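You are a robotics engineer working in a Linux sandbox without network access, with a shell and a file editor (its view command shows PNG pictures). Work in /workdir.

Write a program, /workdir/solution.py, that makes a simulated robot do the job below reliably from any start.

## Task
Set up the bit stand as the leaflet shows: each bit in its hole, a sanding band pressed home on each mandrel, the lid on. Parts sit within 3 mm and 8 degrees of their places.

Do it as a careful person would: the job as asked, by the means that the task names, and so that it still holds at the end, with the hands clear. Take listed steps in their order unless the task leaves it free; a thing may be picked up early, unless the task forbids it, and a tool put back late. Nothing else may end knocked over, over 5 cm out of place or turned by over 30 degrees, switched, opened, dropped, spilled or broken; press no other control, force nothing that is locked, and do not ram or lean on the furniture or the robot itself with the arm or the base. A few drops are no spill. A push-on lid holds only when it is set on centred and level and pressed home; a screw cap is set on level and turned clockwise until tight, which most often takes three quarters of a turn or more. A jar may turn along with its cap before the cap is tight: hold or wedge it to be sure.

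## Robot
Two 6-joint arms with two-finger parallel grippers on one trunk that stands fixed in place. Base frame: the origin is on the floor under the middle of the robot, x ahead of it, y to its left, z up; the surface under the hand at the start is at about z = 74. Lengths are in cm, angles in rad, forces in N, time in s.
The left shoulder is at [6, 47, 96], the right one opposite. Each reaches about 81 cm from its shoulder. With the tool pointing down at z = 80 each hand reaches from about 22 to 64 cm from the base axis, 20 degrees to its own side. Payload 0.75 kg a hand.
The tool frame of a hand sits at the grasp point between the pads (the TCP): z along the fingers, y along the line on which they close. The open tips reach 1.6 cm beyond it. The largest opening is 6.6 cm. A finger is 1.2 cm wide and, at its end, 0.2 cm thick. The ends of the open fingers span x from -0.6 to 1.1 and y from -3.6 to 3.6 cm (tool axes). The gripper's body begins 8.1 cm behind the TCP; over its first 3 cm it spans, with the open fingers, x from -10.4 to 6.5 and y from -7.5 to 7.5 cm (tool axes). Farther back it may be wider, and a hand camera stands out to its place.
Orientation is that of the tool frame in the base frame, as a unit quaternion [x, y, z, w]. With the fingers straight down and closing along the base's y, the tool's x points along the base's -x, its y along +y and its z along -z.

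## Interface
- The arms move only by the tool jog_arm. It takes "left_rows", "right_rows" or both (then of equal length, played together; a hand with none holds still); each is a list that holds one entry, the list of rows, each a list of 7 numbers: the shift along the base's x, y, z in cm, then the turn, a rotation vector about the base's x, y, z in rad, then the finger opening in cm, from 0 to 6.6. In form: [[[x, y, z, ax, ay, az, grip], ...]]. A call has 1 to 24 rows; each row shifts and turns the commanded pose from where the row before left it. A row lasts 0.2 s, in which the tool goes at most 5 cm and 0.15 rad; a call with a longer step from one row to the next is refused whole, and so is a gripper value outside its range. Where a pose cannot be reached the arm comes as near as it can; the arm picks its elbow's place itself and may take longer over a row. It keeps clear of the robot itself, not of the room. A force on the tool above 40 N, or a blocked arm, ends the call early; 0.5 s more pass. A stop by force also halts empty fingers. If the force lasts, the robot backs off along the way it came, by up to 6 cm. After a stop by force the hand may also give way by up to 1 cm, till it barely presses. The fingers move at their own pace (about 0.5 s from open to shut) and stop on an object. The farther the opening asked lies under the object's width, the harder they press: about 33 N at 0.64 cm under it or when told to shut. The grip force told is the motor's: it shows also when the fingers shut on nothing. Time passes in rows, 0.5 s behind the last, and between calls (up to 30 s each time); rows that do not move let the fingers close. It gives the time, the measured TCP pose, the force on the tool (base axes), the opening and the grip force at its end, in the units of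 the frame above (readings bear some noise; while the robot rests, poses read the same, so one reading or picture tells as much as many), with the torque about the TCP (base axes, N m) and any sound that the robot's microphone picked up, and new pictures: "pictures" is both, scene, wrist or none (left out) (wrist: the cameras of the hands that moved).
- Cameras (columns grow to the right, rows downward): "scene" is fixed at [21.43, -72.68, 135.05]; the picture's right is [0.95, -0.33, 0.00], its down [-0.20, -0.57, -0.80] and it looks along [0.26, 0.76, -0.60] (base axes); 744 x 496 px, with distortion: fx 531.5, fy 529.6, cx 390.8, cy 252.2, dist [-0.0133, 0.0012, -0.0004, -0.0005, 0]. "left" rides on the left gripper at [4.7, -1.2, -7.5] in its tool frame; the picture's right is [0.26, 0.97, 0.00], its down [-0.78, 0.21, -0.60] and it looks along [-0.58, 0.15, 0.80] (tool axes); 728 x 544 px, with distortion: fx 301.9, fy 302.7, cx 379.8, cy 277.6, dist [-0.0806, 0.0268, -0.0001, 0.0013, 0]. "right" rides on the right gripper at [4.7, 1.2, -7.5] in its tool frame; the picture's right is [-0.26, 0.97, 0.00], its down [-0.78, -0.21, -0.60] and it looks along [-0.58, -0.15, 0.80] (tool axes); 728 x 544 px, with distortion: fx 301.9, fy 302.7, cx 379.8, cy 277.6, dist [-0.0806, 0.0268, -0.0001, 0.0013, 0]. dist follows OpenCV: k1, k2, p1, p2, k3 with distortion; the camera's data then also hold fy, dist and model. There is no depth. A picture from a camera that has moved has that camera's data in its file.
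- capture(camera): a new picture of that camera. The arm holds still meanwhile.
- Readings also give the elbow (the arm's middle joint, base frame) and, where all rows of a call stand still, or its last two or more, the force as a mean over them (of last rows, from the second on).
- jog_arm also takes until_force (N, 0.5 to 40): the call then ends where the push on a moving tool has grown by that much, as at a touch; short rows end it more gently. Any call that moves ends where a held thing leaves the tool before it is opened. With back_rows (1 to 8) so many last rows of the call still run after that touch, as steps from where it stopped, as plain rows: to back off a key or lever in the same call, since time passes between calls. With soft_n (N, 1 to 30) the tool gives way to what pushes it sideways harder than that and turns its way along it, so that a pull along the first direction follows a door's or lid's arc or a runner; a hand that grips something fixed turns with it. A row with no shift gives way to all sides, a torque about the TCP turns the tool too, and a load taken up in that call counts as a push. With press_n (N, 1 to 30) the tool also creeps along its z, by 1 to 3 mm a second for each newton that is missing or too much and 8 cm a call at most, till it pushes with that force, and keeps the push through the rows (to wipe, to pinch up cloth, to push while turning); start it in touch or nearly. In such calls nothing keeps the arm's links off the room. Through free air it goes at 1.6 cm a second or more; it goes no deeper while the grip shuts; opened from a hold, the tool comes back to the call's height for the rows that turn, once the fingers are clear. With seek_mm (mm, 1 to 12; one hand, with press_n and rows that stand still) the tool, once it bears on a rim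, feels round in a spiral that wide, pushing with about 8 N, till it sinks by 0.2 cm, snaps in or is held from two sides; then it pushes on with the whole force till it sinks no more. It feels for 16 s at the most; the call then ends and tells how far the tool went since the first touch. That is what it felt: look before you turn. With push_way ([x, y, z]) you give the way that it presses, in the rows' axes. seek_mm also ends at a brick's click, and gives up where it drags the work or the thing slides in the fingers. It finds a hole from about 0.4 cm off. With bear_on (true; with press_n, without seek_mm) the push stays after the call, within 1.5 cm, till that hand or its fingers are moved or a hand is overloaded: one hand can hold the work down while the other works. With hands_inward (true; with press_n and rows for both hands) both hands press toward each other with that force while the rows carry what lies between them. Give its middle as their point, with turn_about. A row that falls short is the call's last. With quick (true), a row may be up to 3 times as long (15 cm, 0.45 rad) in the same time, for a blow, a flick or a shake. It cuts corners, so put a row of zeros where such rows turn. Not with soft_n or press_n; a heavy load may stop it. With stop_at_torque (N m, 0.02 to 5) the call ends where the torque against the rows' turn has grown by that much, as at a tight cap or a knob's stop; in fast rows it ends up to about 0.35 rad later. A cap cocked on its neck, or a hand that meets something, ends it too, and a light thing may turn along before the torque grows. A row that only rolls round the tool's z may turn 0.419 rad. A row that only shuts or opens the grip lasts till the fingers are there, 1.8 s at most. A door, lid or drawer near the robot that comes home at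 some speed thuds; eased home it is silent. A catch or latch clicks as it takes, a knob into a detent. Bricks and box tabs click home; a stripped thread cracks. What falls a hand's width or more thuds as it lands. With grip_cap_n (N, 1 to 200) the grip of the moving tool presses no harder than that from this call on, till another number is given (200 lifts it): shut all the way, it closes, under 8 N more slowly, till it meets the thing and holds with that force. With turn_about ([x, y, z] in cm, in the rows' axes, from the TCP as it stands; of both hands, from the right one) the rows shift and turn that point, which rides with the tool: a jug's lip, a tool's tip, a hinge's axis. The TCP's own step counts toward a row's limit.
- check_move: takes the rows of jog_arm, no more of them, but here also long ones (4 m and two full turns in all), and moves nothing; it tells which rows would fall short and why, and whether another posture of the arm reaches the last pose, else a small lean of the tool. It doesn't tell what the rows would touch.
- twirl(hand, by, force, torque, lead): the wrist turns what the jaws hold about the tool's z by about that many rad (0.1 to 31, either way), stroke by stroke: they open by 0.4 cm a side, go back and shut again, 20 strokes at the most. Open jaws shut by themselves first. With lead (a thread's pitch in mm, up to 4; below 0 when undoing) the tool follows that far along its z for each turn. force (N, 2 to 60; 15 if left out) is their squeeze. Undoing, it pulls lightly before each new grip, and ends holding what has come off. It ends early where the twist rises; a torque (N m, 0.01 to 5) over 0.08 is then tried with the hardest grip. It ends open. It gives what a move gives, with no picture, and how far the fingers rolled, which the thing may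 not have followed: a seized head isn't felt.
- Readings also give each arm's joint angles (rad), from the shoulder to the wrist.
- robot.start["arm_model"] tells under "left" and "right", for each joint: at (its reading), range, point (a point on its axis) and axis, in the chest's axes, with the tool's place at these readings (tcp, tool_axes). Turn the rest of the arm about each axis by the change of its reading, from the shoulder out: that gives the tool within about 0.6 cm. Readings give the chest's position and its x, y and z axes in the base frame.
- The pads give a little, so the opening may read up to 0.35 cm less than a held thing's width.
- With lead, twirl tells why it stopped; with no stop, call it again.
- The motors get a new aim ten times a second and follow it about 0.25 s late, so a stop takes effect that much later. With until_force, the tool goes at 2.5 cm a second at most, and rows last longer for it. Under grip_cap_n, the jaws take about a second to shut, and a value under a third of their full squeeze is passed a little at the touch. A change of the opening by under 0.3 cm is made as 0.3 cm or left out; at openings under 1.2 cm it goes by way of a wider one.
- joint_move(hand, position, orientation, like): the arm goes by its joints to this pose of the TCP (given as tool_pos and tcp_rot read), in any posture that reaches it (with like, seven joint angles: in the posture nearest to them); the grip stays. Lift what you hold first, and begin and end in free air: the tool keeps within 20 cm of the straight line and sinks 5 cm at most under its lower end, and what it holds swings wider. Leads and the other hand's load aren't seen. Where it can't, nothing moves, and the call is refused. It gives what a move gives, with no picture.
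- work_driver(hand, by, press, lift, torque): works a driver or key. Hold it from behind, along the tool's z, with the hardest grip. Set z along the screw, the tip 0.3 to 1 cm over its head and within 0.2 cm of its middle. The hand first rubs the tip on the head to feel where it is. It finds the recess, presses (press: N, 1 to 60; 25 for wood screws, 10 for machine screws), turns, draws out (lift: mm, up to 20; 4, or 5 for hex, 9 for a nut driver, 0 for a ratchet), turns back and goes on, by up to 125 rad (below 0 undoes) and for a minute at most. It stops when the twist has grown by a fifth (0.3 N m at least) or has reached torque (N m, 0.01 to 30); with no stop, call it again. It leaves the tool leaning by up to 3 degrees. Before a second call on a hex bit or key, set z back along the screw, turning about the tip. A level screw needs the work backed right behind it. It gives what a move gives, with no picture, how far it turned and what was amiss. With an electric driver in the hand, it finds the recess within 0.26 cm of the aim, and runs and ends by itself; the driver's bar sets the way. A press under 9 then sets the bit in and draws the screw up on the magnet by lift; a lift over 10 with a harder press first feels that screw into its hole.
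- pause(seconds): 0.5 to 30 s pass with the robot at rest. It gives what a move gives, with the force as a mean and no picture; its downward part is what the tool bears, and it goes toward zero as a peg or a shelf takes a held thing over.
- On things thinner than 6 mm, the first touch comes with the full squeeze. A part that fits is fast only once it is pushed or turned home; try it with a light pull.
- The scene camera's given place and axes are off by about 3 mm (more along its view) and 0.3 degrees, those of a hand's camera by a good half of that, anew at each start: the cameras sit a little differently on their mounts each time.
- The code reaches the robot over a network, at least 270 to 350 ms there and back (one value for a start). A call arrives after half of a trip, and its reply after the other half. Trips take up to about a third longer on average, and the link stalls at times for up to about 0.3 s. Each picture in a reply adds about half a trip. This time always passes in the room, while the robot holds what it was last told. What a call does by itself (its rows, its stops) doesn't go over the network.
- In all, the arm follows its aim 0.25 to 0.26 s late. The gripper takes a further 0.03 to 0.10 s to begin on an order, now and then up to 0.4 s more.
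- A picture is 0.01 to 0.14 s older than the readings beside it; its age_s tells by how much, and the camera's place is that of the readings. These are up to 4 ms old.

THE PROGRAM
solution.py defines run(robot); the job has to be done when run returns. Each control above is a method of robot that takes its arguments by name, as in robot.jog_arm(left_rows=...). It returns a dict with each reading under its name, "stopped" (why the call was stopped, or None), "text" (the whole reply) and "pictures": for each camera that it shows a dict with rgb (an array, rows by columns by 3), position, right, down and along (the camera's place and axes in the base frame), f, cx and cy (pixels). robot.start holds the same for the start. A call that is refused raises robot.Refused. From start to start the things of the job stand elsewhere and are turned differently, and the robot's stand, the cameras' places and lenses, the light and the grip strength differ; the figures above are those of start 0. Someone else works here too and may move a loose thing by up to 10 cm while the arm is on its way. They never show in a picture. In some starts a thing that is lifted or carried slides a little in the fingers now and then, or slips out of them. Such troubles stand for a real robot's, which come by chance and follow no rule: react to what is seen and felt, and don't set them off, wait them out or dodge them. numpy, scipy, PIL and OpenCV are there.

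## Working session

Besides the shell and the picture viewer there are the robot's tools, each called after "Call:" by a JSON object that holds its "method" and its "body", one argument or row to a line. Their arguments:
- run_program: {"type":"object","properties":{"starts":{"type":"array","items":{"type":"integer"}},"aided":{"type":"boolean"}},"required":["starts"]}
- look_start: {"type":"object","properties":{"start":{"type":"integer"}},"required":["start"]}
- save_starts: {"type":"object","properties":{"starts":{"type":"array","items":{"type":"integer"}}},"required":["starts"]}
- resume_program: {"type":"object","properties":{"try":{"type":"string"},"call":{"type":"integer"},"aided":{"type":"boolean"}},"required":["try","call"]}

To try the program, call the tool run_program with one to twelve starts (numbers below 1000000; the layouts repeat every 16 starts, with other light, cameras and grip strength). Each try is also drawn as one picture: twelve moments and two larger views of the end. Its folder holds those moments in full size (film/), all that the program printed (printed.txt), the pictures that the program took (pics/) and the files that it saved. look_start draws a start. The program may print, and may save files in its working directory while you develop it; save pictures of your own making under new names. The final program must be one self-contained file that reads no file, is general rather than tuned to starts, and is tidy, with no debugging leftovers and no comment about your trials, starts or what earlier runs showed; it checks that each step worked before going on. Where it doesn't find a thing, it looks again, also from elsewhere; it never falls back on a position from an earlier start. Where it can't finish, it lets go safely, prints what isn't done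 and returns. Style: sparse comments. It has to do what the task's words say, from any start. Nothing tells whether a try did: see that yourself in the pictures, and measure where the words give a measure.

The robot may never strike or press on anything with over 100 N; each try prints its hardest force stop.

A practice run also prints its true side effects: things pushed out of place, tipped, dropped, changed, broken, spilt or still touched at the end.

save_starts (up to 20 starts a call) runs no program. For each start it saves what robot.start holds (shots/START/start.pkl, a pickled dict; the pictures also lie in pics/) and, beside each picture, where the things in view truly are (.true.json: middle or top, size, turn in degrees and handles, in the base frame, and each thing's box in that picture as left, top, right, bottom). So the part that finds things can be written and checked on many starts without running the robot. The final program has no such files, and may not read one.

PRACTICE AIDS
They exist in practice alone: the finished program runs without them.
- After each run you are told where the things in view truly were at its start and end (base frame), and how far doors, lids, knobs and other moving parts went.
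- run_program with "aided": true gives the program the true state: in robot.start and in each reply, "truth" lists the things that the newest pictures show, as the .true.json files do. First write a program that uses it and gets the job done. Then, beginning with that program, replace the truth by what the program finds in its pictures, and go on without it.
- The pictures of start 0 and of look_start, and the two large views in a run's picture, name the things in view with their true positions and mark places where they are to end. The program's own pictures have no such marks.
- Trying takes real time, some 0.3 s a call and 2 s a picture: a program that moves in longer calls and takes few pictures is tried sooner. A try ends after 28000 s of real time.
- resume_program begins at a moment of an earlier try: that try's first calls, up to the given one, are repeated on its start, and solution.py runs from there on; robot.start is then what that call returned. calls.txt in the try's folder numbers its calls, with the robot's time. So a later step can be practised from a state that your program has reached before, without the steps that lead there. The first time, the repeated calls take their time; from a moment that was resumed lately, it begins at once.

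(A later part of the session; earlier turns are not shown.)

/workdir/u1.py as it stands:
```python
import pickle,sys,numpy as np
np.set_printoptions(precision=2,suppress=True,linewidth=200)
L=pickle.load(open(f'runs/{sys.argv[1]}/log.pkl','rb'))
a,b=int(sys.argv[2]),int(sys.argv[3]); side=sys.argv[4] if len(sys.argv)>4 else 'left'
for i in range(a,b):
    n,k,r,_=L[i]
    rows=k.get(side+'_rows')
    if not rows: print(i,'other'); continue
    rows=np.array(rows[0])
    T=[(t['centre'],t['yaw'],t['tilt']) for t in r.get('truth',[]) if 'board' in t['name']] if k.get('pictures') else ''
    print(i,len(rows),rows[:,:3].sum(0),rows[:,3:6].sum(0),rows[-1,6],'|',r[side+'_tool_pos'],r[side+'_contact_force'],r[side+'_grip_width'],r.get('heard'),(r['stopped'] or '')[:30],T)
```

```bash
cd /workdir && python u1.py 053_start26 330 352 | cut -c1-220
```

```text
330 1 [ 0.02  0.03 -0.3 ] [0. 0. 0.] 2.0 | [48.93, 29.62, 82.08] [-2.2, 0.8, 2.1] 2.04 None  
331 1 [-0.09 -0.11 -0.3 ] [0. 0. 0.] 2.0 | [49.02, 29.66, 81.87] [-0.9, 1.4, 2.2] 2.04 None  
332 1 [-0.1  -0.03 -0.3 ] [0. 0. 0.] 2.0 | [49.09, 29.58, 81.66] [-0.4, 0.5, 2.5] 2.04 None  
333 1 [-0.14  0.01 -0.3 ] [0. 0. 0.] 2.0 | [48.93, 29.49, 81.4] [0.7, 0.3, 2.9] 2.04 None  
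334 1 [ 0.    0.2  -0.28] [0. 0. 0.] 2.0 | [48.8, 29.5, 81.14] [0.8, -0.5, 2.4] 2.04 None  
335 1 [0. 0. 0.] [0. 0. 0.] 2.0 | [48.79, 29.53, 81.1] [-0.4, 1.0, 2.4] 2.04 None  [([50.7, 27.4, 75.2], -88.0, 0), ([52.2, -26.8, 74.6], -94.0, 0)]
336 1 [ 0.01  0.04 -0.2 ] [0. 0. 0.] 2.0 | [48.74, 29.56, 80.92] [-1.3, -0.4, 3.0] 2.04 None  
337 1 [ 0.04  0.02 -0.2 ] [0. 0. 0.] 2.0 | [48.72, 29.65, 80.58] [-3.0, -0.2, 2.4] 2.04 None  
338 1 [ 0.05 -0.03 -0.2 ] [0. 0. 0.] 2.0 | [48.72, 29.65, 80.31] [-2.0, 0.7, 2.2] 2.04 None  
339 1 [ 0.06 -0.03 -0.2 ] [0. 0. 0.] 2.0 | [48.74, 29.66, 80.1] [-3.3, 1.1, 1.8] 2.04 None  
340 1 [ 0.04 -0.04 -0.2 ] [0. 0. 0.] 2.0 | [48.75, 29.66, 79.81] [-2.2, 1.1, 2.5] 2.04 None  
341 1 [0. 0. 0.] [0. 0. 0.] 2.0 | [48.76, 29.66, 79.81] [-1.7, 0.1, 1.4] 2.04 None  [([50.7, 27.4, 75.2], -88.0, 0), ([52.2, -26.8, 74.6], -94.0, 0)]
342 3 [0. 0. 0.] [0. 0. 0.] 0.0 | [48.84, 29.66, 79.73] [-0.5, -0.7, -0.5] 0.56 None stopped in row 1 (left hand):  
343 3 [0. 0. 0.] [0. 0. 0.] 0.0 | [48.84, 29.62, 79.75] [1.2, 0.1, 1.2] 0.5 None  
344 3 [0. 0. 0.] [0. 0. 0.] 0.0 | [48.84, 29.62, 79.76] [1.0, -1.0, -0.8] 0.46 None  
345 1 [ 0.36 -0.15  1.03] [-0.01 -0.02 -0.  ] 0.0 | [48.84, 29.62, 79.85] [1.4, 0.3, -3.5] 0.46 None  
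346 1 [ 0.06 -0.01  0.18] [-0. -0.  0.] 0.0 | [48.92, 29.6, 79.99] [0.5, 0.0, -4.9] 0.46 None  
347 1 [-0.05  0.02  0.35] [0. 0. 0.] 0.0 | [48.89, 29.63, 80.33] [0.3, 0.0, -3.1] 0.46 None  
348 1 [0 0 0] [0 0 0] 0 | [48.9, 29.62, 80.41] [0.8, 0.5, -4.7] 0.46 None  [([50.8, 27.4, 75.2], -88.0, 0), ([52.2, -26.8, 74.6], -94.0, 0)]
349 2 [-0.04  0.    0.5 ] [0. 0. 0.] 0.0 | [48.89, 29.59, 80.81] [1.0, -0.7, -5.1] 0.46 None  
350 2 [-0.04  0.02  0.5 ] [0. 0. 0.] 0.0 | [48.87, 29.64, 81.41] [0.6, 0.4, -4.5] 0.46 None  
351 2 [-0.03 -0.01  0.5 ] [0. 0. 0.] 0.0 | [48.89, 29.65, 81.88] [0.7, -0.9, -4.9] 0.46 None  
```

```bash
cd /workdir && cat pick.py wrapper.py exp20.py sm.sh; diff core.py cores/core053.py && echo same; df -h . | tail -1; du -sh runs
```

```text
def exp(s): return 'exp24'
import sys, os, traceback, importlib; sys.path.append('/workdir')
from dev import Log
def run(robot):
    import pick
    exp=importlib.import_module(pick.exp(int(os.getcwd().split('start')[-1])))
    robot=Log(robot); out=sys.stdout; sys.stdout=open('out.txt','w',buffering=1)
    try: exp.run(robot)
    except Exception: traceback.print_exc(file=sys.stdout)
    finally: robot.save(); sys.stdout.close(); sys.stdout=out
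from dv import *
def run(robot):
    t0=time.time(); _do=Job.do
    def do(S,step):
        D.S=S; print('=====',step[0],'call',len(robot.log),'t %.0f'%S.link.reply['time_s'],'real %.0f cpu %.0f'%(time.time()-t0,time.process_time()))
        if not any(a.held for a in S.arms): checkpoint(S,name='s%02d.pkl'%PLAN.index(step))
        return _do(S,step)
    Job.do=do
    try: core.run(robot)
    finally:
        Job.do=_do
        print('   scores',' '.join('%s%d:%.2f'%(k[:2],s,c) for k,s,c,n in D.scores if c<0.5))
for r in runs/$1*; do echo "## $r"; grep -vE "^   (trace|refine|lift|sink|grip|chose|SOUND|align|shown|lid|pressed True|scores)|^=====" $r/out.txt | sed 's/array//g; s/np.float64//g; s/  */ /g' | cut -c1-${2:-170} | tail -${3:-25}; grep "=====" $r/out.txt | tail -1; done
same
/dev/vda        252G   26G   57G  31% /
20G	runs
```

```bash
cd /workdir && echo "def exp(s): return 'exp20'" > pick.py && cp wrapper.py solution.py
```

```text
(no output)
```

Call:
{"method": "run_program", "body": {
  "starts": [16,25,26,30,34,37,38,39,40,47],
  "aided": true
}}

```text
start 16: the program did not end by itself; ended at 2752 s after 1845 calls; force stops 1, the hardest at 40 N; side effects: none; picture: runs/054_start16/film.png
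truly, at the start (base frame, cm): bit stand base middle [51.6, 4.8, 75.3], turned 120.0 degrees; ceramic flame bit middle [51.1, 24.9, 77.1], turned -92.0 degrees; carbide barrel bit middle [47.3, 32.2, 77.0], turned -92.0 degrees; silicone polisher bit middle [46.9, 21.5, 77.2], turned -92.0 degrees; nylon brush bit middle [51.1, 28.5, 77.1], turned -92.0 degrees; band mandrel middle [47.2, 28.6, 77.0], turned -92.0 degrees; band mandrel middle [47.1, 25.0, 77.0], turned -92.0 degrees; band mandrel middle [51.3, 32.1, 77.0], turned -92.0 degrees; band mandrel middle [50.9, 21.3, 77.0], turned -92.0 degrees; bit stand lid middle [49.9, -31.1, 77.7], turned -84.0 degrees; brown sanding band middle [47.4, -9.2, 74.4], turned -19.0 degrees; yellow sanding band middle [56.0, -18.5, 74.4], turned 22.0 degrees; pink sanding band middle [39.5, -38.1, 75.2], turned 148.0 degrees; blue sanding band middle [63.1, -10.9, 74.4], turned -5.0 degrees; band board middle [46.9, -31.4, 74.6], turned -84.0 degrees; bit board middle [49.1, 26.8, 75.2], turned -92.0 degrees
truly, at the end (base frame, cm): bit stand base middle [51.6, 4.8, 75.3], turned 120.0 degrees; ceramic flame bit middle [55.6, 1.3, 77.1], turned -98.0 degrees; carbide barrel bit middle [47.5, 32.2, 77.0], turned -93.0 degrees; silicone polisher bit middle [46.9, 21.5, 77.1], turned -93.0 degrees; nylon brush bit middle [51.3, 28.5, 77.1], turned -93.0 degrees; band mandrel middle [50.9, 2.5, 77.0], turned -83.0 degrees; band mandrel middle [52.7, -0.5, 77.0], turned -166.0 degrees; band mandrel middle [47.5, 8.3, 77.0], turned -123.0 degrees; band mandrel middle [49.2, 5.4, 77.0], turned -129.0 degrees; bit stand lid middle [49.9, -31.0, 77.7], turned -84.0 degrees; brown sanding band middle [52.6, -0.5, 78.3],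 turned 100.0 degrees; yellow sanding band middle [50.9, 2.5, 78.3], turned 136.0 degrees; pink sanding band middle [49.2, 5.5, 78.3], turned 71.0 degrees; blue sanding band middle [47.5, 8.2, 78.3], turned 66.0 degrees; bit board middle [49.2, 26.7, 75.2], turned -93.0 degrees; bit stand leaflet middle [76.1, -3.7, 87.3], turned -89.0 degrees

start 25: the simulator could not run this start; take another

start 26: the simulator could not run this start; take another

start 30: the simulator could not run this start; take another

start 34: the program ran to its end; ended at 4064 s after 2601 calls; force stops 0; side effects: none; picture: runs/054_start34/film.png
truly, at the start (base frame, cm): bit stand base middle [53.4, 8.6, 75.3], turned -123.0 degrees; ceramic flame bit middle [56.7, 31.0, 77.1], turned -91.0 degrees; carbide barrel bit middle [52.8, 38.2, 77.0], turned -91.0 degrees; silicone polisher bit middle [52.6, 27.5, 77.2], turned -91.0 degrees; nylon brush bit middle [56.7, 34.6, 77.1], turned -91.0 degrees; band mandrel middle [52.8, 34.6, 77.0], turned -91.0 degrees; band mandrel middle [52.7, 31.0, 77.0], turned -91.0 degrees; band mandrel middle [56.8, 38.2, 77.0], turned -91.0 degrees; band mandrel middle [56.6, 27.4, 77.0], turned -91.0 degrees; bit stand lid middle [60.1, -15.4, 77.7], turned 64.0 degrees; brown sanding band middle [39.1, -13.8, 74.4], turned -52.0 degrees; yellow sanding band middle [48.3, -38.5, 74.4], turned -68.0 degrees; pink sanding band middle [48.7, -18.6, 75.2], turned 170.0 degrees; blue sanding band middle [36.2, -7.1, 74.4], turned 115.0 degrees; bit board middle [54.7, 32.8, 75.2], turned -91.0 degrees; band board middle [56.0, -21.8, 74.6], turned -90.0 degrees
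truly, at the end (base frame, cm): bit stand base middle [53.4, 8.6, 75.3], turned -123.0 degrees; ceramic flame bit middle [54.8, 13.8, 77.1], turned -101.0 degrees; carbide barrel bit middle [52.9, 11.0, 77.0], turned -114.0 degrees; silicone polisher bit middle [51.1, 8.1, 77.2], turned -110.0 degrees; nylon brush bit middle [49.2, 5.3, 77.1], turned -116.0 degrees; band mandrel middle [55.7, 9.1, 77.0], turned -96.0 degrees; band mandrel middle [57.6, 12.0, 77.0], turned -74.0 degrees; band mandrel middle [52.0, 3.4, 77.0], turned -116.0 degrees; band mandrel middle [53.9, 6.3, 77.0], turned -114.0 degrees; bit stand lid middle [53.4, 8.7, 78.8], turned 57.0 degrees; brown sanding band middle [57.5, 12.0, 78.3], turned 94.0 degrees; yellow sanding band middle [55.7, 9.1, 78.3], turned -2.0 degrees; pink sanding band middle [53.8, 6.3, 78.3], turned -10.0 degrees; blue sanding band middle [51.9, 3.5, 78.3], turned 48.0 degrees; bit board middle [54.7, 32.7, 75.2], turned -89.0 degrees; band board middle [56.0, -21.8, 74.6], turned -90.0 degrees

start 37: the program ran to its end; ended at 3970 s after 2721 calls; force stops 0; side effects: none; picture: runs/054_start37/film.png
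truly, at the start (base frame, cm): bit stand base middle [48.2, 2.4, 75.3], turned -34.0 degrees; ceramic flame bit middle [52.9, 24.8, 77.1], turned -81.0 degrees; carbide barrel bit middle [47.7, 31.3, 77.0], turned -81.0 degrees; silicone polisher bit middle [49.5, 20.7, 77.2], turned -81.0 degrees; nylon brush bit middle [52.2, 28.4, 77.1], turned -81.0 degrees; band mandrel middle [48.3, 27.7, 77.0], turned -81.0 degrees; band mandrel middle [48.9, 24.2, 77.0], turned -81.0 degrees; band mandrel middle [51.7, 31.9, 77.0], turned -81.0 degrees; band mandrel middle [53.5, 21.3, 77.0], turned -81.0 degrees; bit stand lid middle [52.7, -32.0, 77.7], turned -97.0 degrees; brown sanding band middle [35.3, -10.2, 74.4], turned 22.0 degrees; yellow sanding band middle [52.7, -19.7, 75.2], turned 103.0 degrees; pink sanding band middle [42.8, -21.1, 75.2], turned -142.0 degrees; blue sanding band middle [48.8, -11.1, 74.4], turned 46.0 degrees; band board middle [48.8, -27.6, 74.6], turned -85.0 degrees; bit board middle [50.6, 26.3, 75.2], turned -81.0 degrees
truly, at the end (base frame, cm): bit stand base middle [48.1, 2.4, 75.3], turned -34.0 degrees; ceramic flame bit middle [43.0, 3.8, 77.1], turned -102.0 degrees; carbide barrel bit middle [45.8, 1.9, 77.0], turned -121.0 degrees; silicone polisher bit middle [48.6, 0.0, 77.2], turned -74.0 degrees; nylon brush bit middle [51.3, -1.9, 77.1], turned -68.0 degrees; band mandrel middle [47.7, 4.7, 77.0], turned -95.0 degrees; band mandrel middle [44.9, 6.6, 77.0], turned -90.0 degrees; band mandrel middle [50.5, 2.9, 77.0], turned -93.0 degrees; bit stand lid middle [48.1, 2.4, 78.8], turned -34.0 degrees; brown sanding band middle [44.9, 6.5, 78.3], turned 106.0 degrees; yellow sanding band middle [47.6, 4.7, 78.3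], turned 143.0 degrees; pink sanding band middle [50.5, 2.9, 78.3], turned 132.0 degrees; blue sanding band middle [53.2, 0.8, 78.3], turned 34.0 degrees; band board middle [48.8, -27.6, 74.6], turned -85.0 degrees; bit board middle [50.6, 26.3, 75.2], turned -80.0 degrees

start 38: the program ran to its end; ended at 3621 s after 2301 calls; force stops 0; side effects: none; picture: runs/054_start38/film.png
truly, at the start (base frame, cm): bit stand base middle [48.1, 2.4, 75.3], turned 8.0 degrees; ceramic flame bit middle [51.6, 25.7, 77.1], turned -81.0 degrees; carbide barrel bit middle [46.6, 32.2, 77.0], turned -81.0 degrees; silicone polisher bit middle [48.2, 21.5, 77.2], turned -81.0 degrees; nylon brush bit middle [51.0, 29.3, 77.1], turned -81.0 degrees; band mandrel middle [47.1, 28.6, 77.0], turned -81.0 degrees; band mandrel middle [47.7, 25.1, 77.0], turned -81.0 degrees; band mandrel middle [50.5, 32.8, 77.0], turned -81.0 degrees; band mandrel middle [52.2, 22.1, 77.0], turned -81.0 degrees; bit stand lid middle [53.3, -26.4, 77.7], turned -88.0 degrees; brown sanding band middle [43.1, -39.6, 74.4], turned 111.0 degrees; yellow sanding band middle [47.0, -17.7, 75.2], turned -7.0 degrees; pink sanding band middle [43.2, -15.9, 74.6], turned -2.0 degrees; blue sanding band middle [51.4, -11.8, 74.4], turned 26.0 degrees; band board middle [50.3, -26.5, 74.6], turned -88.0 degrees; bit stand leaflet middle [76.9, 1.0, 87.3], turned -103.0 degrees
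truly, at the end (base frame, cm): bit stand base middle [48.0, 2.4, 75.3], turned 8.0 degrees; ceramic flame bit middle [43.2, 0.0, 77.1], turned -106.0 degrees; carbide barrel bit middle [46.6, 0.5, 77.0], turned -132.0 degrees; silicone polisher bit middle [50.0, 1.0, 77.1], turned -64.0 degrees; nylon brush bit middle [53.4, 1.4, 77.1], turned -76.0 degrees; band mandrel middle [46.1, 3.9, 77.0], turned -108.0 degrees; band mandrel middle [42.7, 3.3, 77.0], turned -98.0 degrees; band mandrel middle [52.8, 4.8, 77.0], turned -60.0 degrees; band mandrel middle [49.4, 4.3, 77.0], turned -101.0 degrees; bit stand lid middle [48.1, 2.5, 78.8], turned 8.0 degrees; brown sanding band middle [42.7, 3.3, 78.3], turned 50.0 degrees; yellow sanding band middle [46.1, 4.0, 78.3], turned 28.0 degrees; pink sanding band middle [49.4, 4.3, 78.3], turned -26.0 degrees; blue sanding band middle [52.7, 4.9, 78.3], turned 177.0 degrees; bit board middle [50.1, 27.2, 75.2], turned -85.0 degrees; band board middle [50.3, -26.5, 74.6], turned -88.0 degrees

start 39: the program ran to its end; ended at 4404 s after 2913 calls; force stops 1, the hardest at 40 N; side effects: none; picture: runs/054_start39/film.png
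truly, at the start (base frame, cm): bit stand base middle [46.6, 13.7, 75.3], turned 139.0 degrees; ceramic flame bit middle [51.3, 33.9, 77.1], turned -97.0 degrees; silicone polisher bit middle [46.8, 30.9, 77.2], turned -97.0 degrees; nylon brush bit middle [51.7, 37.6, 77.1], turned -97.0 degrees; band mandrel middle [47.7, 38.0, 77.0], turned -97.0 degrees; band mandrel middle [47.3, 34.4, 77.0], turned -97.0 degrees; band mandrel middle [52.1, 41.1, 77.0], turned -97.0 degrees; band mandrel middle [50.9, 30.4, 77.0], turned -97.0 degrees; bit stand lid middle [53.4, -22.2, 77.7], turned -62.0 degrees; yellow sanding band middle [50.2, -1.1, 74.4], turned -91.0 degrees; pink sanding band middle [50.4, 1.8, 74.4], turned 8.0 degrees; blue sanding band middle [54.5, 0.8, 74.4], turned -159.0 degrees; band board middle [48.7, -17.1, 74.6], turned -92.0 degrees; bit board middle [49.5, 35.9, 75.2], turned -97.0 degrees; bit stand leaflet middle [75.7, 15.2, 87.3], turned -104.0 degrees
truly, at the end (base frame, cm): bit stand base middle [46.6, 13.7, 75.3], turned 139.0 degrees; carbide barrel bit middle [49.0, 13.9, 77.0], turned -134.0 degrees; silicone polisher bit middle [46.4, 16.1, 77.1], turned -109.0 degrees; nylon brush bit middle [43.9, 18.3, 77.1], turned -124.0 degrees; band mandrel middle [46.8, 11.3, 77.0], turned -124.0 degrees; band mandrel middle [49.4, 9.1, 77.0], turned -117.0 degrees; band mandrel middle [41.6, 15.7, 77.0], turned -118.0 degrees; band mandrel middle [44.1, 13.5, 77.0], turned -136.0 degrees; bit stand lid middle [46.6, 13.7, 78.8], turned -40.0 degrees; brown sanding band middle [49.4, 9.1, 78.3], turned -172.0 degrees; yellow sanding band middle [46.9, 11.3, 78.3], turned 168.0 degrees; pink sanding band middle [44.1, 13.5, 78.3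], turned 24.0 degrees; blue sanding band middle [41.6, 15.7, 78.3], turned 154.0 degrees; bit board middle [49.8, 35.9, 75.2], turned -98.0 degrees; band board middle [48.7, -17.1, 74.6], turned -92.0 degrees

start 40: the simulator could not run this start; take another

start 47: the program ran to its end; ended at 4360 s after 2696 calls; force stops 0; side effects: none; picture: runs/054_start47/film.png
truly, at the start (base frame, cm): bit stand base middle [51.1, 8.8, 75.3], turned -124.0 degrees; ceramic flame bit middle [53.0, 29.9, 77.1], turned -92.0 degrees; carbide barrel bit middle [49.3, 37.3, 77.0], turned -92.0 degrees; silicone polisher bit middle [48.8, 26.5, 77.2], turned -92.0 degrees; nylon brush bit middle [53.1, 33.6, 77.1], turned -92.0 degrees; band mandrel middle [49.1, 33.7, 77.0], turned -92.0 degrees; band mandrel middle [49.0, 30.1, 77.0], turned -92.0 degrees; band mandrel middle [53.3, 37.1, 77.0], turned -92.0 degrees; band mandrel middle [52.9, 26.3, 77.0], turned -92.0 degrees; bit stand lid middle [48.0, -20.4, 77.7], turned 15.0 degrees; brown sanding band middle [47.9, -3.3, 74.4], turned -78.0 degrees; yellow sanding band middle [32.5, -31.6, 74.4], turned -58.0 degrees; pink sanding band middle [46.0, -7.0, 74.4], turned 72.0 degrees; blue sanding band middle [51.7, -40.1, 74.4], turned -135.0 degrees; bit board middle [51.1, 31.8, 75.2], turned -92.0 degrees; band board middle [49.1, -22.3, 74.6], turned -90.0 degrees
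truly, at the end (base frame, cm): bit stand base middle [50.8, 9.0, 75.3], turned -122.0 degrees; ceramic flame bit middle [52.2, 14.2, 77.1], turned -112.0 degrees; carbide barrel bit middle [50.3, 11.3, 77.0], turned -118.0 degrees; silicone polisher bit middle [48.5, 8.5, 77.2], turned -113.0 degrees; nylon brush bit middle [46.7, 5.5, 77.1], turned -130.0 degrees; band mandrel middle [53.2, 9.5, 77.0], turned -103.0 degrees; band mandrel middle [55.0, 12.4, 77.0], turned -99.0 degrees; band mandrel middle [49.5, 3.7, 77.0], turned -123.0 degrees; band mandrel middle [51.4, 6.7, 77.0], turned -113.0 degrees; bit stand lid middle [50.8, 9.1, 78.8], turned 58.0 degrees; brown sanding band middle [54.9, 12.4, 78.3], turned 109.0 degrees; yellow sanding band middle [53.1, 9.6, 78.3], turned 93.0 degrees; pink sanding band middle [51.3, 6.7, 78.3], turned 44.0 degrees; blue sanding band middle [49.5, 3.6, 78.3], turned 170.0 degrees; bit board middle [51.9, 31.6, 75.2], turned -93.0 degrees; band board middle [49.1, -22.3, 74.6], turned -90.0 degrees
```

```bash
cd /workdir; free -m; ls runs | grep 054; for s in 16 25 26 30 40; do echo "== $s"; ls runs/054_start$s 2>/dev/null | grep -v jpg | tr '\n' ' '; tail -4 runs/054_start$s/out.txt | cut -c1-200; grep "=====" runs/054_start$s/out.txt | tail -1; cat runs/054_start$s/printed.txt | tail -5; done; dmesg 2>/dev/null | tail -5; cat dev.py
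```

```text
               total        used        free      shared  buff/cache   available
Mem:            3984         405        2577          13        1269        3579
Swap:              0           0           0
054_start16
054_start25
054_start26
054_start30
054_start34
054_start37
054_start38
054_start39
054_start40
054_start47
== 16
calls.txt film film.png out.txt pics printed.txt s00.pkl s01.pkl s02.pkl s03.pkl s04.pkl s05.pkl s06.pkl s07.pkl s08.pkl s09.pkl solution.py    shown flame True left #200
===== carbide call 1844 t 2736 real 1284 cpu 52
   chose carbide left direct tilt 0.52 open 2.0 at [47.43 32.38 75.  ] call 1844
   offset carbide [ 0.11 -0.26 -0.26] 0.83 #201
===== carbide call 1844 t 2736 real 1284 cpu 52
== 25
case69.pkl case71.pkl case93.pkl out.txt pics printed.txt s00.pkl s01.pkl s02.pkl s03.pkl s04.pkl s05.pkl s06.pkl s07.pkl solution.py    pressed False right tilt 1.16 under free 1.8 [6, 7, 10, 10, 13, 14, 17, 17, 21, 21, 21, 23, 18, 12, 8, 5] lat [-0.2, 0.6]
   lift 3.0 [ 2.17  2.67 28.79]
   chose blue band left staged tilt 0.76 open 2.0 at [47.45 -2.   79.  ] call 1959
   align blue band 0.63 [-1.17  0.85  0.18] #219
===== blue call 1764 t 2677 real 1202 cpu 42
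== 26
out.txt pics printed.txt s00.pkl s01.pkl s02.pkl s03.pkl s04.pkl s05.pkl s06.pkl s07.pkl s08.pkl s09.pkl s10.pkl solution.py    sink True [ 0.02 -0.05  0.04] push -2.2 calls 8
   refine polisher 0.78 axis [-0.03  0.02  1.  ] t [1.78 0.09 3.92] ('R', array([-0.41, -0.03, -0.91]), 'w', 0.76, 'true', [([53.9, 4.9, 80.0], 1)]) #187
   sink True [-1.66  1.29 -2.14] push 0.4 calls 17
   lift 2.7 [ 0.02 -0.09 26.4 ]
===== polisher call 1986 t 2805 real 1544 cpu 65
== 30
case148.pkl case204.pkl case205.pkl log.pkl out.txt pics printed.txt s00.pkl s01.pkl s02.pkl s03.pkl s04.pkl s05.pkl s06.pkl s07.pkl s08.pkl s09.pkl s10.pkl s11.pkl s12.pkl solution.py  NOT registered left base #205
   shown lid True right #205
The bit stand is set up.
   scores ba12:0.33 ba0:0.44 ba12:0.45
===== lid call 1912 t 2757 real 1523 cpu 69
== 40
case48.pkl out.txt pics printed.txt s00.pkl s01.pkl s02.pkl s03.pkl s04.pkl s05.pkl s06.pkl s07.pkl s08.pkl s09.pkl s10.pkl solution.py    sink True [ 1.74 -0.35 -0.62] push -4.3 calls 4
   refine polisher 0.82 axis [-0.01  0.01  1.  ] t [ 1.11 -0.    4.27] ('R', array([-0.36,  0.  , -0.93]), 'w', 0.76, 'true', [([51.6, 18.3, 80.1], 1)]) #185
   sink True [-1.15  1.64 -1.66] push -0.1 calls 17
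   lift 2.7 [ 0.32 -0.38 26.72]
===== polisher call 1861 t 2848 real 1584 cpu 76
import numpy as np, pickle
from kin import *
class Log:
    def __init__(s,robot): s.r=robot; s.log=[('start',{},robot.start,None)]; s.start=robot.start; s.Refused=robot.Refused; s.tag=None
    def __getattr__(s,n):
        def f(**kw):
            r=getattr(s.r,n)(**kw); s.log.append((n,kw,r,s.tag)); return r
        return f
    def save(s): pickle.dump(s.log,open('log.pkl','wb'))
class Arm:
    def __init__(s,robot,h):
        s.robot=robot; s.h=h; s.k=Kin(h,robot.start['chest position']); s.r=robot.start
        s.p=np.array(s.r[h+'_tool_pos']); s.R=Rot.from_quat(s.r[h+'_tcp_rot']).as_matrix(); s.grip=6.6
        s.qc=s.k.ik(s.p,s.R)
    def q(s): return np.delete(s.r[s.h+'_joint angles'],2)
    def path(s,qs,tag=None,**kw):
        rows=[]
        for q in qs:
            p,R=s.k.fk(q); rows.append([*map(float,p-s.p),*map(float,Rot.from_matrix(R@s.R.T).as_rotvec()),s.grip]); s.p,s.R=p,R
        s.qc=np.array(qs[-1]); s.robot.tag=(s.h,s.qc.copy(),tag)
        while rows:
            k=dict(kw) if len(rows)<=24 else {}
            s.r=s.robot.jog_arm(**{s.h+'_rows':[rows[:24]]},**k); rows=rows[24:]
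            if s.r['stopped']: print('STOP',s.r['stopped'])
        return s.r
    def goq(s,q,n=None,**kw):
        p,R=s.k.fk(q)
        n=n or int(max(np.linalg.norm(p-s.p)/2.5,np.linalg.norm(Rot.from_matrix(R@s.R.T).as_rotvec())/0.1,np.abs(q-s.qc).max()/0.1))+1
        return s.path([s.qc+(q-s.qc)*(i+1)/n for i in range(n)],**kw)
    def go(s,p,R,**kw): return s.goq(s.k.ik(np.array(p,float),R),**kw)
```

```bash
cd /workdir && for r in runs/054*; do echo "## $r"; grep -E "Trying|Stopping|Not done|set up|STOP|Traceback|Error" $r/out.txt | cut -c1-150; grep "=====" $r/out.txt | tail -1; done
```

```text
## runs/054_start16
Trying again: the fingers do not get round the mandrel.
   STOP stopped in row 1 (right hand): the force on the tool passed its limit at 40 N (the readings are from after the stop); the commanded pose is no
Trying again: the fingers got no good hold of the yellow band.
Trying again: the blue band has turned in the fingers.
===== carbide call 1844 t 2736 real 1284 cpu 52
## runs/054_start25
===== blue call 1764 t 2677 real 1202 cpu 42
## runs/054_start26
Trying again: the mandrel came up with the brown band.
===== polisher call 1986 t 2805 real 1544 cpu 65
## runs/054_start30
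   STOP stopped in row 1 (right hand): the force on the tool passed its limit at 40 N (the readings are from after the stop); the commanded pose is no
The bit stand is set up.
===== lid call 1912 t 2757 real 1523 cpu 69
## runs/054_start34
The bit stand is set up.
===== lid call 2456 t 3830 real 2542 cpu 163
## runs/054_start37
Trying again: the yellow band is not where it was.
Trying again: the carbide is not where it was.
The bit stand is set up.
===== lid call 2595 t 3765 real 2505 cpu 119
## runs/054_start38
Trying again: the mandrel came up with the yellow band.
The bit stand is set up.
===== lid call 2163 t 3381 real 2272 cpu 108
## runs/054_start39
Trying again: the mandrel came up with the pink band.
Trying again: the right arm does not get there.
   STOP stopped in row 12 (left hand): the force on the tool passed its limit at 40 N (the readings are from after the stop); the commanded pose is no
Trying again: the left arm was stopped on its way: stopped in row 12 (left hand): the force on the tool passed its limit at 40 N (the readings are fro
Trying again: the polisher does not go into its hole.
The bit stand is set up.
===== lid call 2717 t 4096 real 2720 cpu 124
## runs/054_start40
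Trying again: the right arm does not get there.
   STOP stopped in row 7 (left hand): the force on the tool passed its limit at 40 N (the readings are from after the stop); the commanded pose is now
Trying again: the left arm was stopped on its way: stopped in row 7 (left hand): the force on the tool passed its limit at 40 N (the readings are from
Trying again: the right hand finds no place to look from.
Trying again: the right hand finds no place to look from.
Trying again: the right hand finds no place to look from.
===== polisher call 1861 t 2848 real 1584 cpu 76
## runs/054_start47
Trying again: the fingers got no good hold of the pink band.
Trying again: the pink is not to be seen well.
Trying again: no hand can get at the pink band.
The bit stand is set up.
===== lid call 2512 t 4064 real 2656 cpu 137
```

```bash
cd /workdir && grep -n -B14 -A22 "does not get there" runs/054_start39/out.txt | cut -c1-200; echo; echo ======40; grep -n -B12 -A30 "does not get there" runs/054_start40/out.txt | cut -c1-200
```

```text
347-   trace blue band 0.70 0.80 axis [0. 0. 1.] mid [45.11 -4.15 74.63] None [([45.6, -4.0, 74.4], 90, -165.0)] #149
348-   trace blue band 1.00 0.37 axis [-0.25  0.97  0.  ] mid [45.21 -4.37 74.41] None [([45.6, -4.0, 74.4], 90, -165.0)] #150
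349-   trace blue band 1.00 0.37 axis [-0.25  0.97  0.  ] mid [45.21 -4.37 74.41] None [([45.6, -4.0, 74.4], 90, -165.0)] #151
350-   align blue band 1.00 [-0.87  2.34  2.55] #152
351-   trace blue band 1.00 0.03 axis [-0.25  0.97  0.  ] mid [45.2  -4.37 74.41] None [([45.6, -4.0, 74.4], 90, -165.0)] #153
352-   sink True [-0.14 -0.06 -1.02] push 0.7 calls 13
353-   trace blue band 1.00 -0.09 axis [-0.26  0.97  0.  ] mid [45.22 -4.43 74.41] None [([45.6, -4.0, 74.4], 90, -165.0)] #154
354-   sink False [ 0.93 -1.16 10.75] push 4.5 calls 5
355-   trace blue band 1.00 0.06 axis [-0.25  0.97  0.  ] mid [45.18 -4.28 74.41] None [([45.6, -4.0, 74.4], 90, -165.0)] #155
356-   lift 1.9 [-0.46  0.28 18.01]
357-   sink False [-0.82  0.24 10.48] push 7.5 calls 11
358-   trace blue band 1.00 0.11 axis [-0.26  0.97  0.  ] mid [45.19 -4.23 74.41] None [([45.6, -4.0, 74.4], 90, -165.0)] #156
359-   grip 0 {'grip_cap_n': 24} 0.73 26.4
360-   lift 2.2 [ 0.47 -0.72 22.27]
361:Trying again: the right arm does not get there.
362-   lift 4.0 [-0.67 -2.   37.64]
363-   STOP stopped in row 12 (left hand): the force on the tool passed its limit at 40 N (the readings are from after the stop); the commanded pose is now the measured one
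364-Trying again: the left arm was stopped on its way: stopped in row 12 (left hand): the force on the tool passed its limit at 40 N (the readings are from after the stop); the commanded pose is now t
365-===== blue call 1375 t 2113 real 955 cpu 38
366-   sink False [ 0.84  0.01 10.48] push 14.2 calls 8
367-   grip 1.8 {} 1.64 0.0
368-   lift 3.0 [-0.35 -0.84 29.89]
369-   trace blue band 0.27 0.11 axis [0. 0. 1.] mid [32.9  28.49 74.63] None [([32.9, 28.9, 74.4], 90, -177.0)] #157
370-   trace blue band 1.00 -0.03 axis [-0.05  1.    0.  ] mid [32.96 28.4  74.41] None [([32.9, 28.9, 74.4], 90, -177.0)] #158
371-   chose blue band left direct tilt 0.72 open 1.9 at [32.99 27.77 74.41] call 1394
372-   trace blue band 0.56 0.84 axis [0. 0. 1.] mid [33.04 28.04 74.63] None [([32.9, 28.9, 74.4], 90, -177.0)] #159
373-   trace blue band 1.00 0.12 axis [-0.05  1.    0.  ] mid [32.97 28.3  74.41] None [([32.9, 28.9, 74.4], 90, -177.0)] #160
374-   trace blue band 1.00 0.11 axis [-0.06  1.    0.  ] mid [32.97 28.3  74.41] None [([32.9, 28.9, 74.4], 90, -177.0)] #161
375-   align blue band 1.00 [ 0.14 -0.83  0.77] #162
376-   trace blue band 1.00 0.01 axis [-0.06  1.    0.  ] mid [32.97 28.3  74.41] None [([32.9, 28.9, 74.4], 90, -177.0)] #163
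377-   lift 0.7 [ 0.82 -0.86  5.71]
378-   sink True [-2.09  2.51 -0.7 ] push -0.1 calls 10
379-   trace blue band 1.00 -0.06 axis [-0.05  1.    0.  ] mid [32.97 28.34 74.41] None [([32.9, 28.9, 74.4], 90, -177.0)] #164
380-   sink False [-0.28 -0.25 10.55] push 8.1 calls 5
381-   trace blue band 0.93 0.05 axis [-0.06  1.    0.  ] mid [33.02 28.2  74.41] None [([32.9, 28.9, 74.4], 90, -177.0)] #165
382-   grip 0 {'grip_cap_n': 24} 0.73 24.7
383-   lift 2.2 [ 0.97 -0.23 21.22]

======40
115-   trace brown band 0.51 1.01 axis [0. 0. 1.] mid [55.28  4.12 74.63] None [([55.3, 4.1, 74.4], 90, 74.0)] #41
116-   trace brown band 1.00 0.05 axis [-0.96  0.27  0.  ] mid [55.57  4.1  74.41] None [([55.3, 4.1, 74.4], 90, 74.0)] #42
117-   trace brown band 1.00 0.05 axis [-0.96  0.27  0.  ] mid [55.57  4.1  74.41] None [([55.3, 4.1, 74.4], 90, 74.0)] #43
118-   align brown band 1.00 [-0.37  0.05  0.31] #44
119-   trace brown band 1.00 0.00 axis [-0.96  0.27  0.  ] mid [55.57  4.1  74.41] None [([55.3, 4.1, 74.4], 90, 74.0)] #45
120-   sink True [ 0.54  0.54 -0.62] push 1.7 calls 11
121-   trace brown band 1.00 -0.11 axis [-0.96  0.27  0.  ] mid [55.62  4.09 74.41] None [([55.3, 4.1, 74.4], 90, 74.0)] #46
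122-   sink False [ 0.85 -0.83 10.52] push 4.7 calls 5
123-   trace brown band 1.00 0.05 axis [-0.97  0.26  0.  ] mid [55.53  4.08 74.41] None [([55.3, 4.1, 74.4], 90, 74.0)] #47
124-   grip 0 {'grip_cap_n': 24} 0.73 23.7
125-   lift 2.2 [ 0.68 -0.91 22.47]
126- NOT registered right base #48
127:Trying again: the right arm does not get there.
128-   lift 4.0 [ 0.31  2.19 39.65]
129-   STOP stopped in row 7 (left hand): the force on the tool passed its limit at 40 N (the readings are from after the stop); the commanded pose is now the measured one
130-Trying again: the left arm was stopped on its way: stopped in row 7 (left hand): the force on the tool passed its limit at 40 N (the readings are from after the stop); the commanded pose is now th
131-   lift 4.0 [ 3.9  -3.24 52.55]
132-===== brown call 535 t 924 real 400 cpu 17
133-   sink False [1.05 0.44 9.84] push 8.8 calls 10
134-   grip 1.83 {} 1.72 0.1
135-   lift 3.0 [-0.84 -0.56 29.39]
136-   trace brown band 0.24 0.05 axis [0. 0. 1.] mid [32.71 32.56 74.63] None [([32.7, 32.5, 74.4], 90, -8.0)] #49
137-   trace brown band 1.00 -0.10 axis [0.14 0.99 0.  ] mid [32.91 32.52 74.41] None [([32.7, 32.5, 74.4], 90, -8.0)] #50
138-   chose brown band left direct tilt 0.90 open 1.9 at [32.83 31.9  74.41] call 557
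139-   trace brown band 0.52 1.43 axis [0. 0. 1.] mid [32.93 31.91 74.63] None [([32.7, 32.5, 74.4], 90, -8.0)] #51
140-   trace brown band 1.00 0.14 axis [0.13 0.99 0.  ] mid [32.92 32.25 74.41] None [([32.7, 32.5, 74.4], 90, -8.0)] #52
141-   trace brown band 1.00 0.15 axis [0.14 0.99 0.  ] mid [32.92 32.25 74.41] None [([32.7, 32.5, 74.4], 90, -8.0)] #53
142-   align brown band 1.00 [-0.04 -1.17  0.86] #54
143-   trace brown band 1.00 0.01 axis [0.14 0.99 0.  ] mid [32.92 32.25 74.41] None [([32.7, 32.5, 74.4], 90, -8.0)] #55
144-   sink True [-0.27 -0.1  -0.43] push 0.8 calls 15
145-   trace brown band 1.00 -0.16 axis [0.14 0.99 0.  ] mid [32.92 32.32 74.41] None [([32.7, 32.5, 74.4], 90, -8.0)] #56
146-   sink False [-0.17 -0.11 10.74] push 5.2 calls 4
147-   trace brown band 1.00 0.23 axis [0.14 0.99 0.  ] mid [32.94 31.96 74.41] None [([32.7, 32.5, 74.4], 90, -8.0)] #57
148-   lift 1.9 [ 0.48  0.12 19.85]
149-   sink False [ 0.87 -0.59  9.95] push 6.2 calls 5
150-   trace brown band 1.00 0.22 axis [0.13 0.99 0.  ] mid [32.94 31.95 74.41] None [([32.7, 32.5, 74.4], 90, -8.0)] #58
151-   grip 0 {'grip_cap_n': 24} 0.73 23.3
152-   lift 2.2 [ 0.61 -0.38 22.32]
153-   refine mandrel 0.85 axis [-0.03  0.03  1.  ] t [-5.13  1.7   1.  ]  #59
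154-   shown mandrel True right #59
155-   refine brown band 0.92 axis [-0.01 -0.03  1.  ] t [-0.05  0.01  2.23] ('R', array([ 0.59, -0.01, -0.81]), 'w', 0.73, 'true', [([55.5, 11.1, 82.7], 3)]) #60
156-   refine mandrel 0.67 axis [-0.01  0.04  1.  ] t [-5.12  1.72  1.  ]  #61
157-   sink True [ 0.92 -0.67 -0.21] push 0.4 calls 11
```

```bash
cd /workdir && cat dv.py | cut -c1-260; ls -la runs/054_start39/*.pkl | head -30
```

```text
"""dev helpers: tracing of core"""
import core, dbg, cv2, numpy as np, time, pickle
from core import *
np.set_printoptions(precision=2,suppress=True,linewidth=200)
class D: n=0; T={}; truth=[]; views=[]; S=None; pics=True
def save(im,name):
    D.n+=1
    if D.pics: cv2.imwrite(f'd{D.n:03d}_{name}.jpg',im,[cv2.IMWRITE_JPEG_QUALITY,90])
def wrapm(cls,name,after):
    f=getattr(cls,name)
    def g(*a,**k):
        r=f(*a,**k); after(r,*a,**k); return r
    setattr(cls,name,g)
def upd(r,link,**k):
    t=link.reply.get('truth')
    if t and k.get('pictures'):
        D.truth=t
        for x in t: D.T[x['name']]=x
wrapm(Link,'jog',upd)
def near(p,r=3): return [(t['name'],t['centre'],t['tilt'],t['yaw']) for t in D.truth if np.linalg.norm(np.array(t['centre'][:2])-p[:2])<r and t['size'][0]<2]
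def shade(view):
    v=copy.copy(view); v.rgb=view.rgb*np.where(view.hidden[...,None]>0,[.8,.8,1.15],1); return v
def refined(r,thing,views,*a,**k):
    arm=thing.carrier if isinstance(thing.carrier,Arm) else None
    if arm and not k.get('final') or k.get('reaches')==[1.5]: return
    print('   refine',thing,'%.2f'%r,'axis',thing.axis(),'t',thing.t, ('R',thing.R[:,2],'w',arm.width(),'true',[x[1:3] for x in near(thing.at(LENGTH[thing.kind]/2),.8) if x[1][2]>thing.at(0)[2]+.3]) if arm else '','#%d'%(D.n+1))
    box=int(np.clip(LENGTH.get(thing.kind,4)*20,40,80)) if thing.kind!='lid' else 280
    save(np.hstack([dbg.draw(shade(v),[thing.model(v.o)],box,200/box,rot=True) for v in views]),str(thing).replace(' ','_'))
wrapm(Thing,'refine',refined)
def mkmh(_mh):
    def mh(arm,views):
        r=_mh(arm,views); refined(r,arm.held,views,final=True); return r
    return staticmethod(mh)
for _n in ('measure_hold','measure_bit','measure_band'):
    if hasattr(Handler,_n): setattr(Handler,_n,mkmh(getattr(Handler,_n)))
def offs(r,th,view,sigma):
    if not th.sunk: return
    p=copy.copy(th); p.put(th.at(0)+r[0],th.pose()[1],None); print('   offset',th,r[0]*10,'%.2f'%r[1],'#%d'%(D.n+1))
    save(dbg.draw(shade(view),[p.model(view.o)],80,2.5,rot=True),'offset')
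if hasattr(Thing,'offset'):
    wrapm(Thing,'offset',offs)
    _ce=Arm.centre
    def ce(arm,local,goal):
        n=len(arm.link.robot.log); a=(arm.point(local)-goal)@arm.pose()[1]*10; _ce(arm,local,goal); print('   centre',a,(arm.point(local)-goal)@arm.pose()[1]*10,len(arm.link.robot.log)-n)
    Arm.centre=ce
    wrapm(Arm,'rock',lambda r,arm,l:print('  ROCK',arm.width()))
def keep(v,th):
    v=copy.copy(v); v.arm=None; pickle.dump((v,Thing(th.kind,*th.pose(),None,th.colour)),open(f'case{D.n+1}.pkl','wb'))
def reg(r,S,view,thing,*a,**k):
    if not r: print(' NOT registered',view.arm.side,thing,'#%d'%(D.n+1)); keep(S.clear_of(view,thing),thing); save(dbg.draw(shade(view),[thing.model(view.o)],None,1,rot=True),'unreg')
    elif D.verbose: print('   reg',view.arm.side,thing,'bias',view.arm.bias*10)
D.verbose=False
_al=Scene.align
def al(view,thing,sigma):
    b=view.arm.bias; r=_al(view,thing,sigma); print('   align',thing,'%.2f'%r,(view.arm.bias-b)*10,'#%d'%(D.n+1))
    save(dbg.draw(shade(view),[thing.model(view.o)],50,4,rot=True),'align'); return r
Scene.align=staticmethod(al)
wrapm(Scene,'register',reg)
wrapm(Arm,'set_grip',lambda r,arm,o,**k:print('   grip',o,k,r,arm.read('grasp_force')))
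def stopd(r,link,**k):
    if r: print('   STOP',r)
    if 'heard' in link.reply['text'] or 'sound' in link.reply['text']: print('   SOUND',[l for l in link.reply['text'].split('\n') if 'heard' in l or 'sound' in l])
wrapm(Link,'jog',stopd)
def pressed(r,link,**k):
    if 'until_force' in k: print('   until',r,link.reply['right_tool_pos'],link.reply['right_contact_force'])
    if 'press_n' in k:
        arm=D.S.left if 'left_rows' in k else D.S.right; q=link.reply
        print('   press',k['press_n'],arm.held and (arm.held.at(0)-D.S.base.at(0))[2].round(2),arm.point(TIP),arm.read('contact_force'),q.get(arm.side+'_mean force'),q.get('heard'),q['stopped'],'w',arm.width(),arm.read('grasp_force'))
wrapm(Link,'jog',pressed)
def chosen(g,S,thing,*a): print('   chose',thing,g.arm.side,'staged' if g.staged else 'direct','tilt %.2f'%np.arccos(-g.R()[2,2]),'open',g.opening,'at',thing.at(0),'call',len(S.link.robot.log))
wrapm(Planner,'choose',chosen)

_sink=Arm.sink
def sink(arm,local,goal,*a,**k):
    n=len(arm.link.robot.log); r=_sink(arm,local,goal,*a,**k)
    print('   sink',r,(arm.point(local)-goal)*10,'push %.1f'%arm.push(),'calls',len(arm.link.robot.log)-n); return r
Arm.sink=sink

def resume(robot,run,name='state'):
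    S,*rest=pickle.load(open(f'/workdir/runs/{run}/{name}.pkl','rb')); S.link.robot=robot; S.link.reply=robot.start; D.S=S; S.__class__=Job; S.link.snapped=False; S.fast=getattr(S,'fast',set()); S.dice=np.random.default_rng(0); S.unrest=0.0; S.checked=getattr(
    for s in S.calibration.sights: s.moved=getattr(s,'moved',False)
    for t in S.things: t.hole=getattr(t,'hole',None) or (t.sunk and min(BACK_ROW+FRONT_ROW+SLOTS,key=lambda h:norm(t.t[:2]-h)))
    for t in S.things: t.keyed=getattr(t,'keyed',t.kind!='band')
    for a in S.arms:
        if not hasattr(a,'slack'): a.slack=np.zeros(6)
    return (S,*rest)
def checkpoint(S,*rest,name='state.pkl',base=0):
    robot=S.link.robot; S.link.robot=None; pickle.dump((S,*rest,base+len(robot.log)-1),open(name,'wb')); S.link.robot=robot
def tr(name):
    t=[x for x in D.truth if name in x['name']]
    return [(x['centre'],x['tilt'],x['yaw']) for x in t]

_lift=Arm.lift
def lift(arm,h,*a,**k):
    p=arm.point(TIP); r=_lift(arm,h,*a,**k); print('   lift %.1f'%h,(arm.point(TIP)-p)*10); return r
Arm.lift=lift
_press=Arm.press
def press(arm,local,force):
    n=len(arm.link.robot.log); r=_press(arm,local,force); L=arm.link.robot.log[n:]
    print('   pressed',arm.link.snapped,arm.side,'tilt %.2f'%np.arccos(-arm.pose()[1][2,2]),'over' if arm.pose()[1][2,0]>0 else 'under','free',arm.free,[round(l[2][arm.side+'_contact_force'][2]-arm.free) for l in L],'lat',L[max(len(L)-2,0)][2][arm.side+'_conta
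Arm.press=press
def lidm(r,S,arm,*a):
    lid=arm.held; T=[x for x in D.truth if 'lid' in x['name']]; B=[x for x in D.truth if 'base' in x['name']]
    print('   lid %.2f'%r,'rel',(lid.at(2.9)-S.base.at(1.3)),'turn',rotvec(S.squaring(lid))*1e3,'true',T and B and (np.array(T[0]['centre'])-B[0]['centre'],T[0]['tilt'],T[0]['yaw']-B[0]['yaw']))
wrapm(Handler,'measure_lid',lidm)
_r=Thing.refine
def r2(th,views,*a,**k):
    r=_r(th,views,*a,**k)
    if th.kind=='lid': save(np.hstack([dbg.draw(v,[th.model(v.o)],None,1,gamma=1,rot=True) for v in views]),'lid')
    return r
Thing.refine=r2
_si=Sight.__init__
D.scores=[]
def si(s,view,thing,search,sigma):
    _si(s,view,thing,search,sigma); D.scores.append((thing.kind,search,round(s.score,2),int(s.count)))
Sight.__init__=si
def shown(r,S,thing,view):
    print('   shown',thing,r,view.arm.side,'#%d'%D.n)
wrapm(Job,'shown',shown)
def spotted(b,S,view,kind):
    print('   spot',kind,b and ('%.2f'%b.score,b.middle(),'%.0f'%np.degrees(b.yaw()),near(b.middle(),1.5)[:1]),'#%d'%(D.n+1))
    if b: D.n+=1; cv2.imwrite(f'd{D.n:03d}_spot.jpg',dbg.draw(shade(view),[b.model(view.o)],80,2.5,rot=True))
wrapm(Scene,'spot_bit',spotted)
def traced(r,th,view,*a):
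    if th.kind in HEADS and len(a)>1: return
    print('   trace',th,'%.2f %.2f'%r,'axis',th.axis(),'mid',th.middle(),th.carrier,[x[1:] for x in near(th.middle(),1.5)][:1],'#%d'%(D.n+1))
    box=int(np.clip(LENGTH.get(th.kind,4)*20,40,80)); save(dbg.draw(shade(view),[th.model(view.o)],box,200/box,rot=True),'trace')
wrapm(Thing,'trace',traced)
def risen(r,S,m,w,h,band):
    T=[x for x in D.truth if 'mandrel' in x['name'] and 'sanding band for' not in x['name'] and x['size'][2]>3 and norm(np.array(x['centre'][:2])-m.at(2)[:2])<1.3]
    print('  RISEN',r,'h %.2f'%h,'true',[round(x['centre'][2]-77,2) for x in T],'w',S.other(w).width())
wrapm(Handler,'has_risen',risen)
class Cap(BaseException): pass
def cap(r,link,**k):
    if len(link.robot.log)>D.cap: raise SystemError('call cap')
D.cap=4000
wrapm(Link,'jog',cap)
-rw-r--r-- 1 agent agent 409388176 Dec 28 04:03 runs/054_start39/log.pkl
-rw-r--r-- 1 agent agent  11520337 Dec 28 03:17 runs/054_start39/s00.pkl
-rw-r--r-- 1 agent agent  12710546 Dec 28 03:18 runs/054_start39/s01.pkl
-rw-r--r-- 1 agent agent  12712338 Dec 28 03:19 runs/054_start39/s02.pkl
-rw-r--r-- 1 agent agent  12713169 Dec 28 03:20 runs/054_start39/s03.pkl
-rw-r--r-- 1 agent agent  12714507 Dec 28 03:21 runs/054_start39/s04.pkl
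-rw-r--r-- 1 agent agent  11525408 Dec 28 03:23 runs/054_start39/s05.pkl
-rw-r--r-- 1 agent agent  11529086 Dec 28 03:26 runs/054_start39/s06.pkl
-rw-r--r-- 1 agent agent  11528847 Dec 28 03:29 runs/054_start39/s07.pkl
-rw-r--r-- 1 agent agent  11531315 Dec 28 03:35 runs/054_start39/s08.pkl
-rw-r--r-- 1 agent agent  12721063 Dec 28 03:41 runs/054_start39/s09.pkl
-rw-r--r-- 1 agent agent  12722285 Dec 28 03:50 runs/054_start39/s10.pkl
-rw-r--r-- 1 agent agent  12725457 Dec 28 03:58 runs/054_start39/s11.pkl
-rw-r--r-- 1 agent agent  12726544 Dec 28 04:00 runs/054_start39/s12.pkl
```

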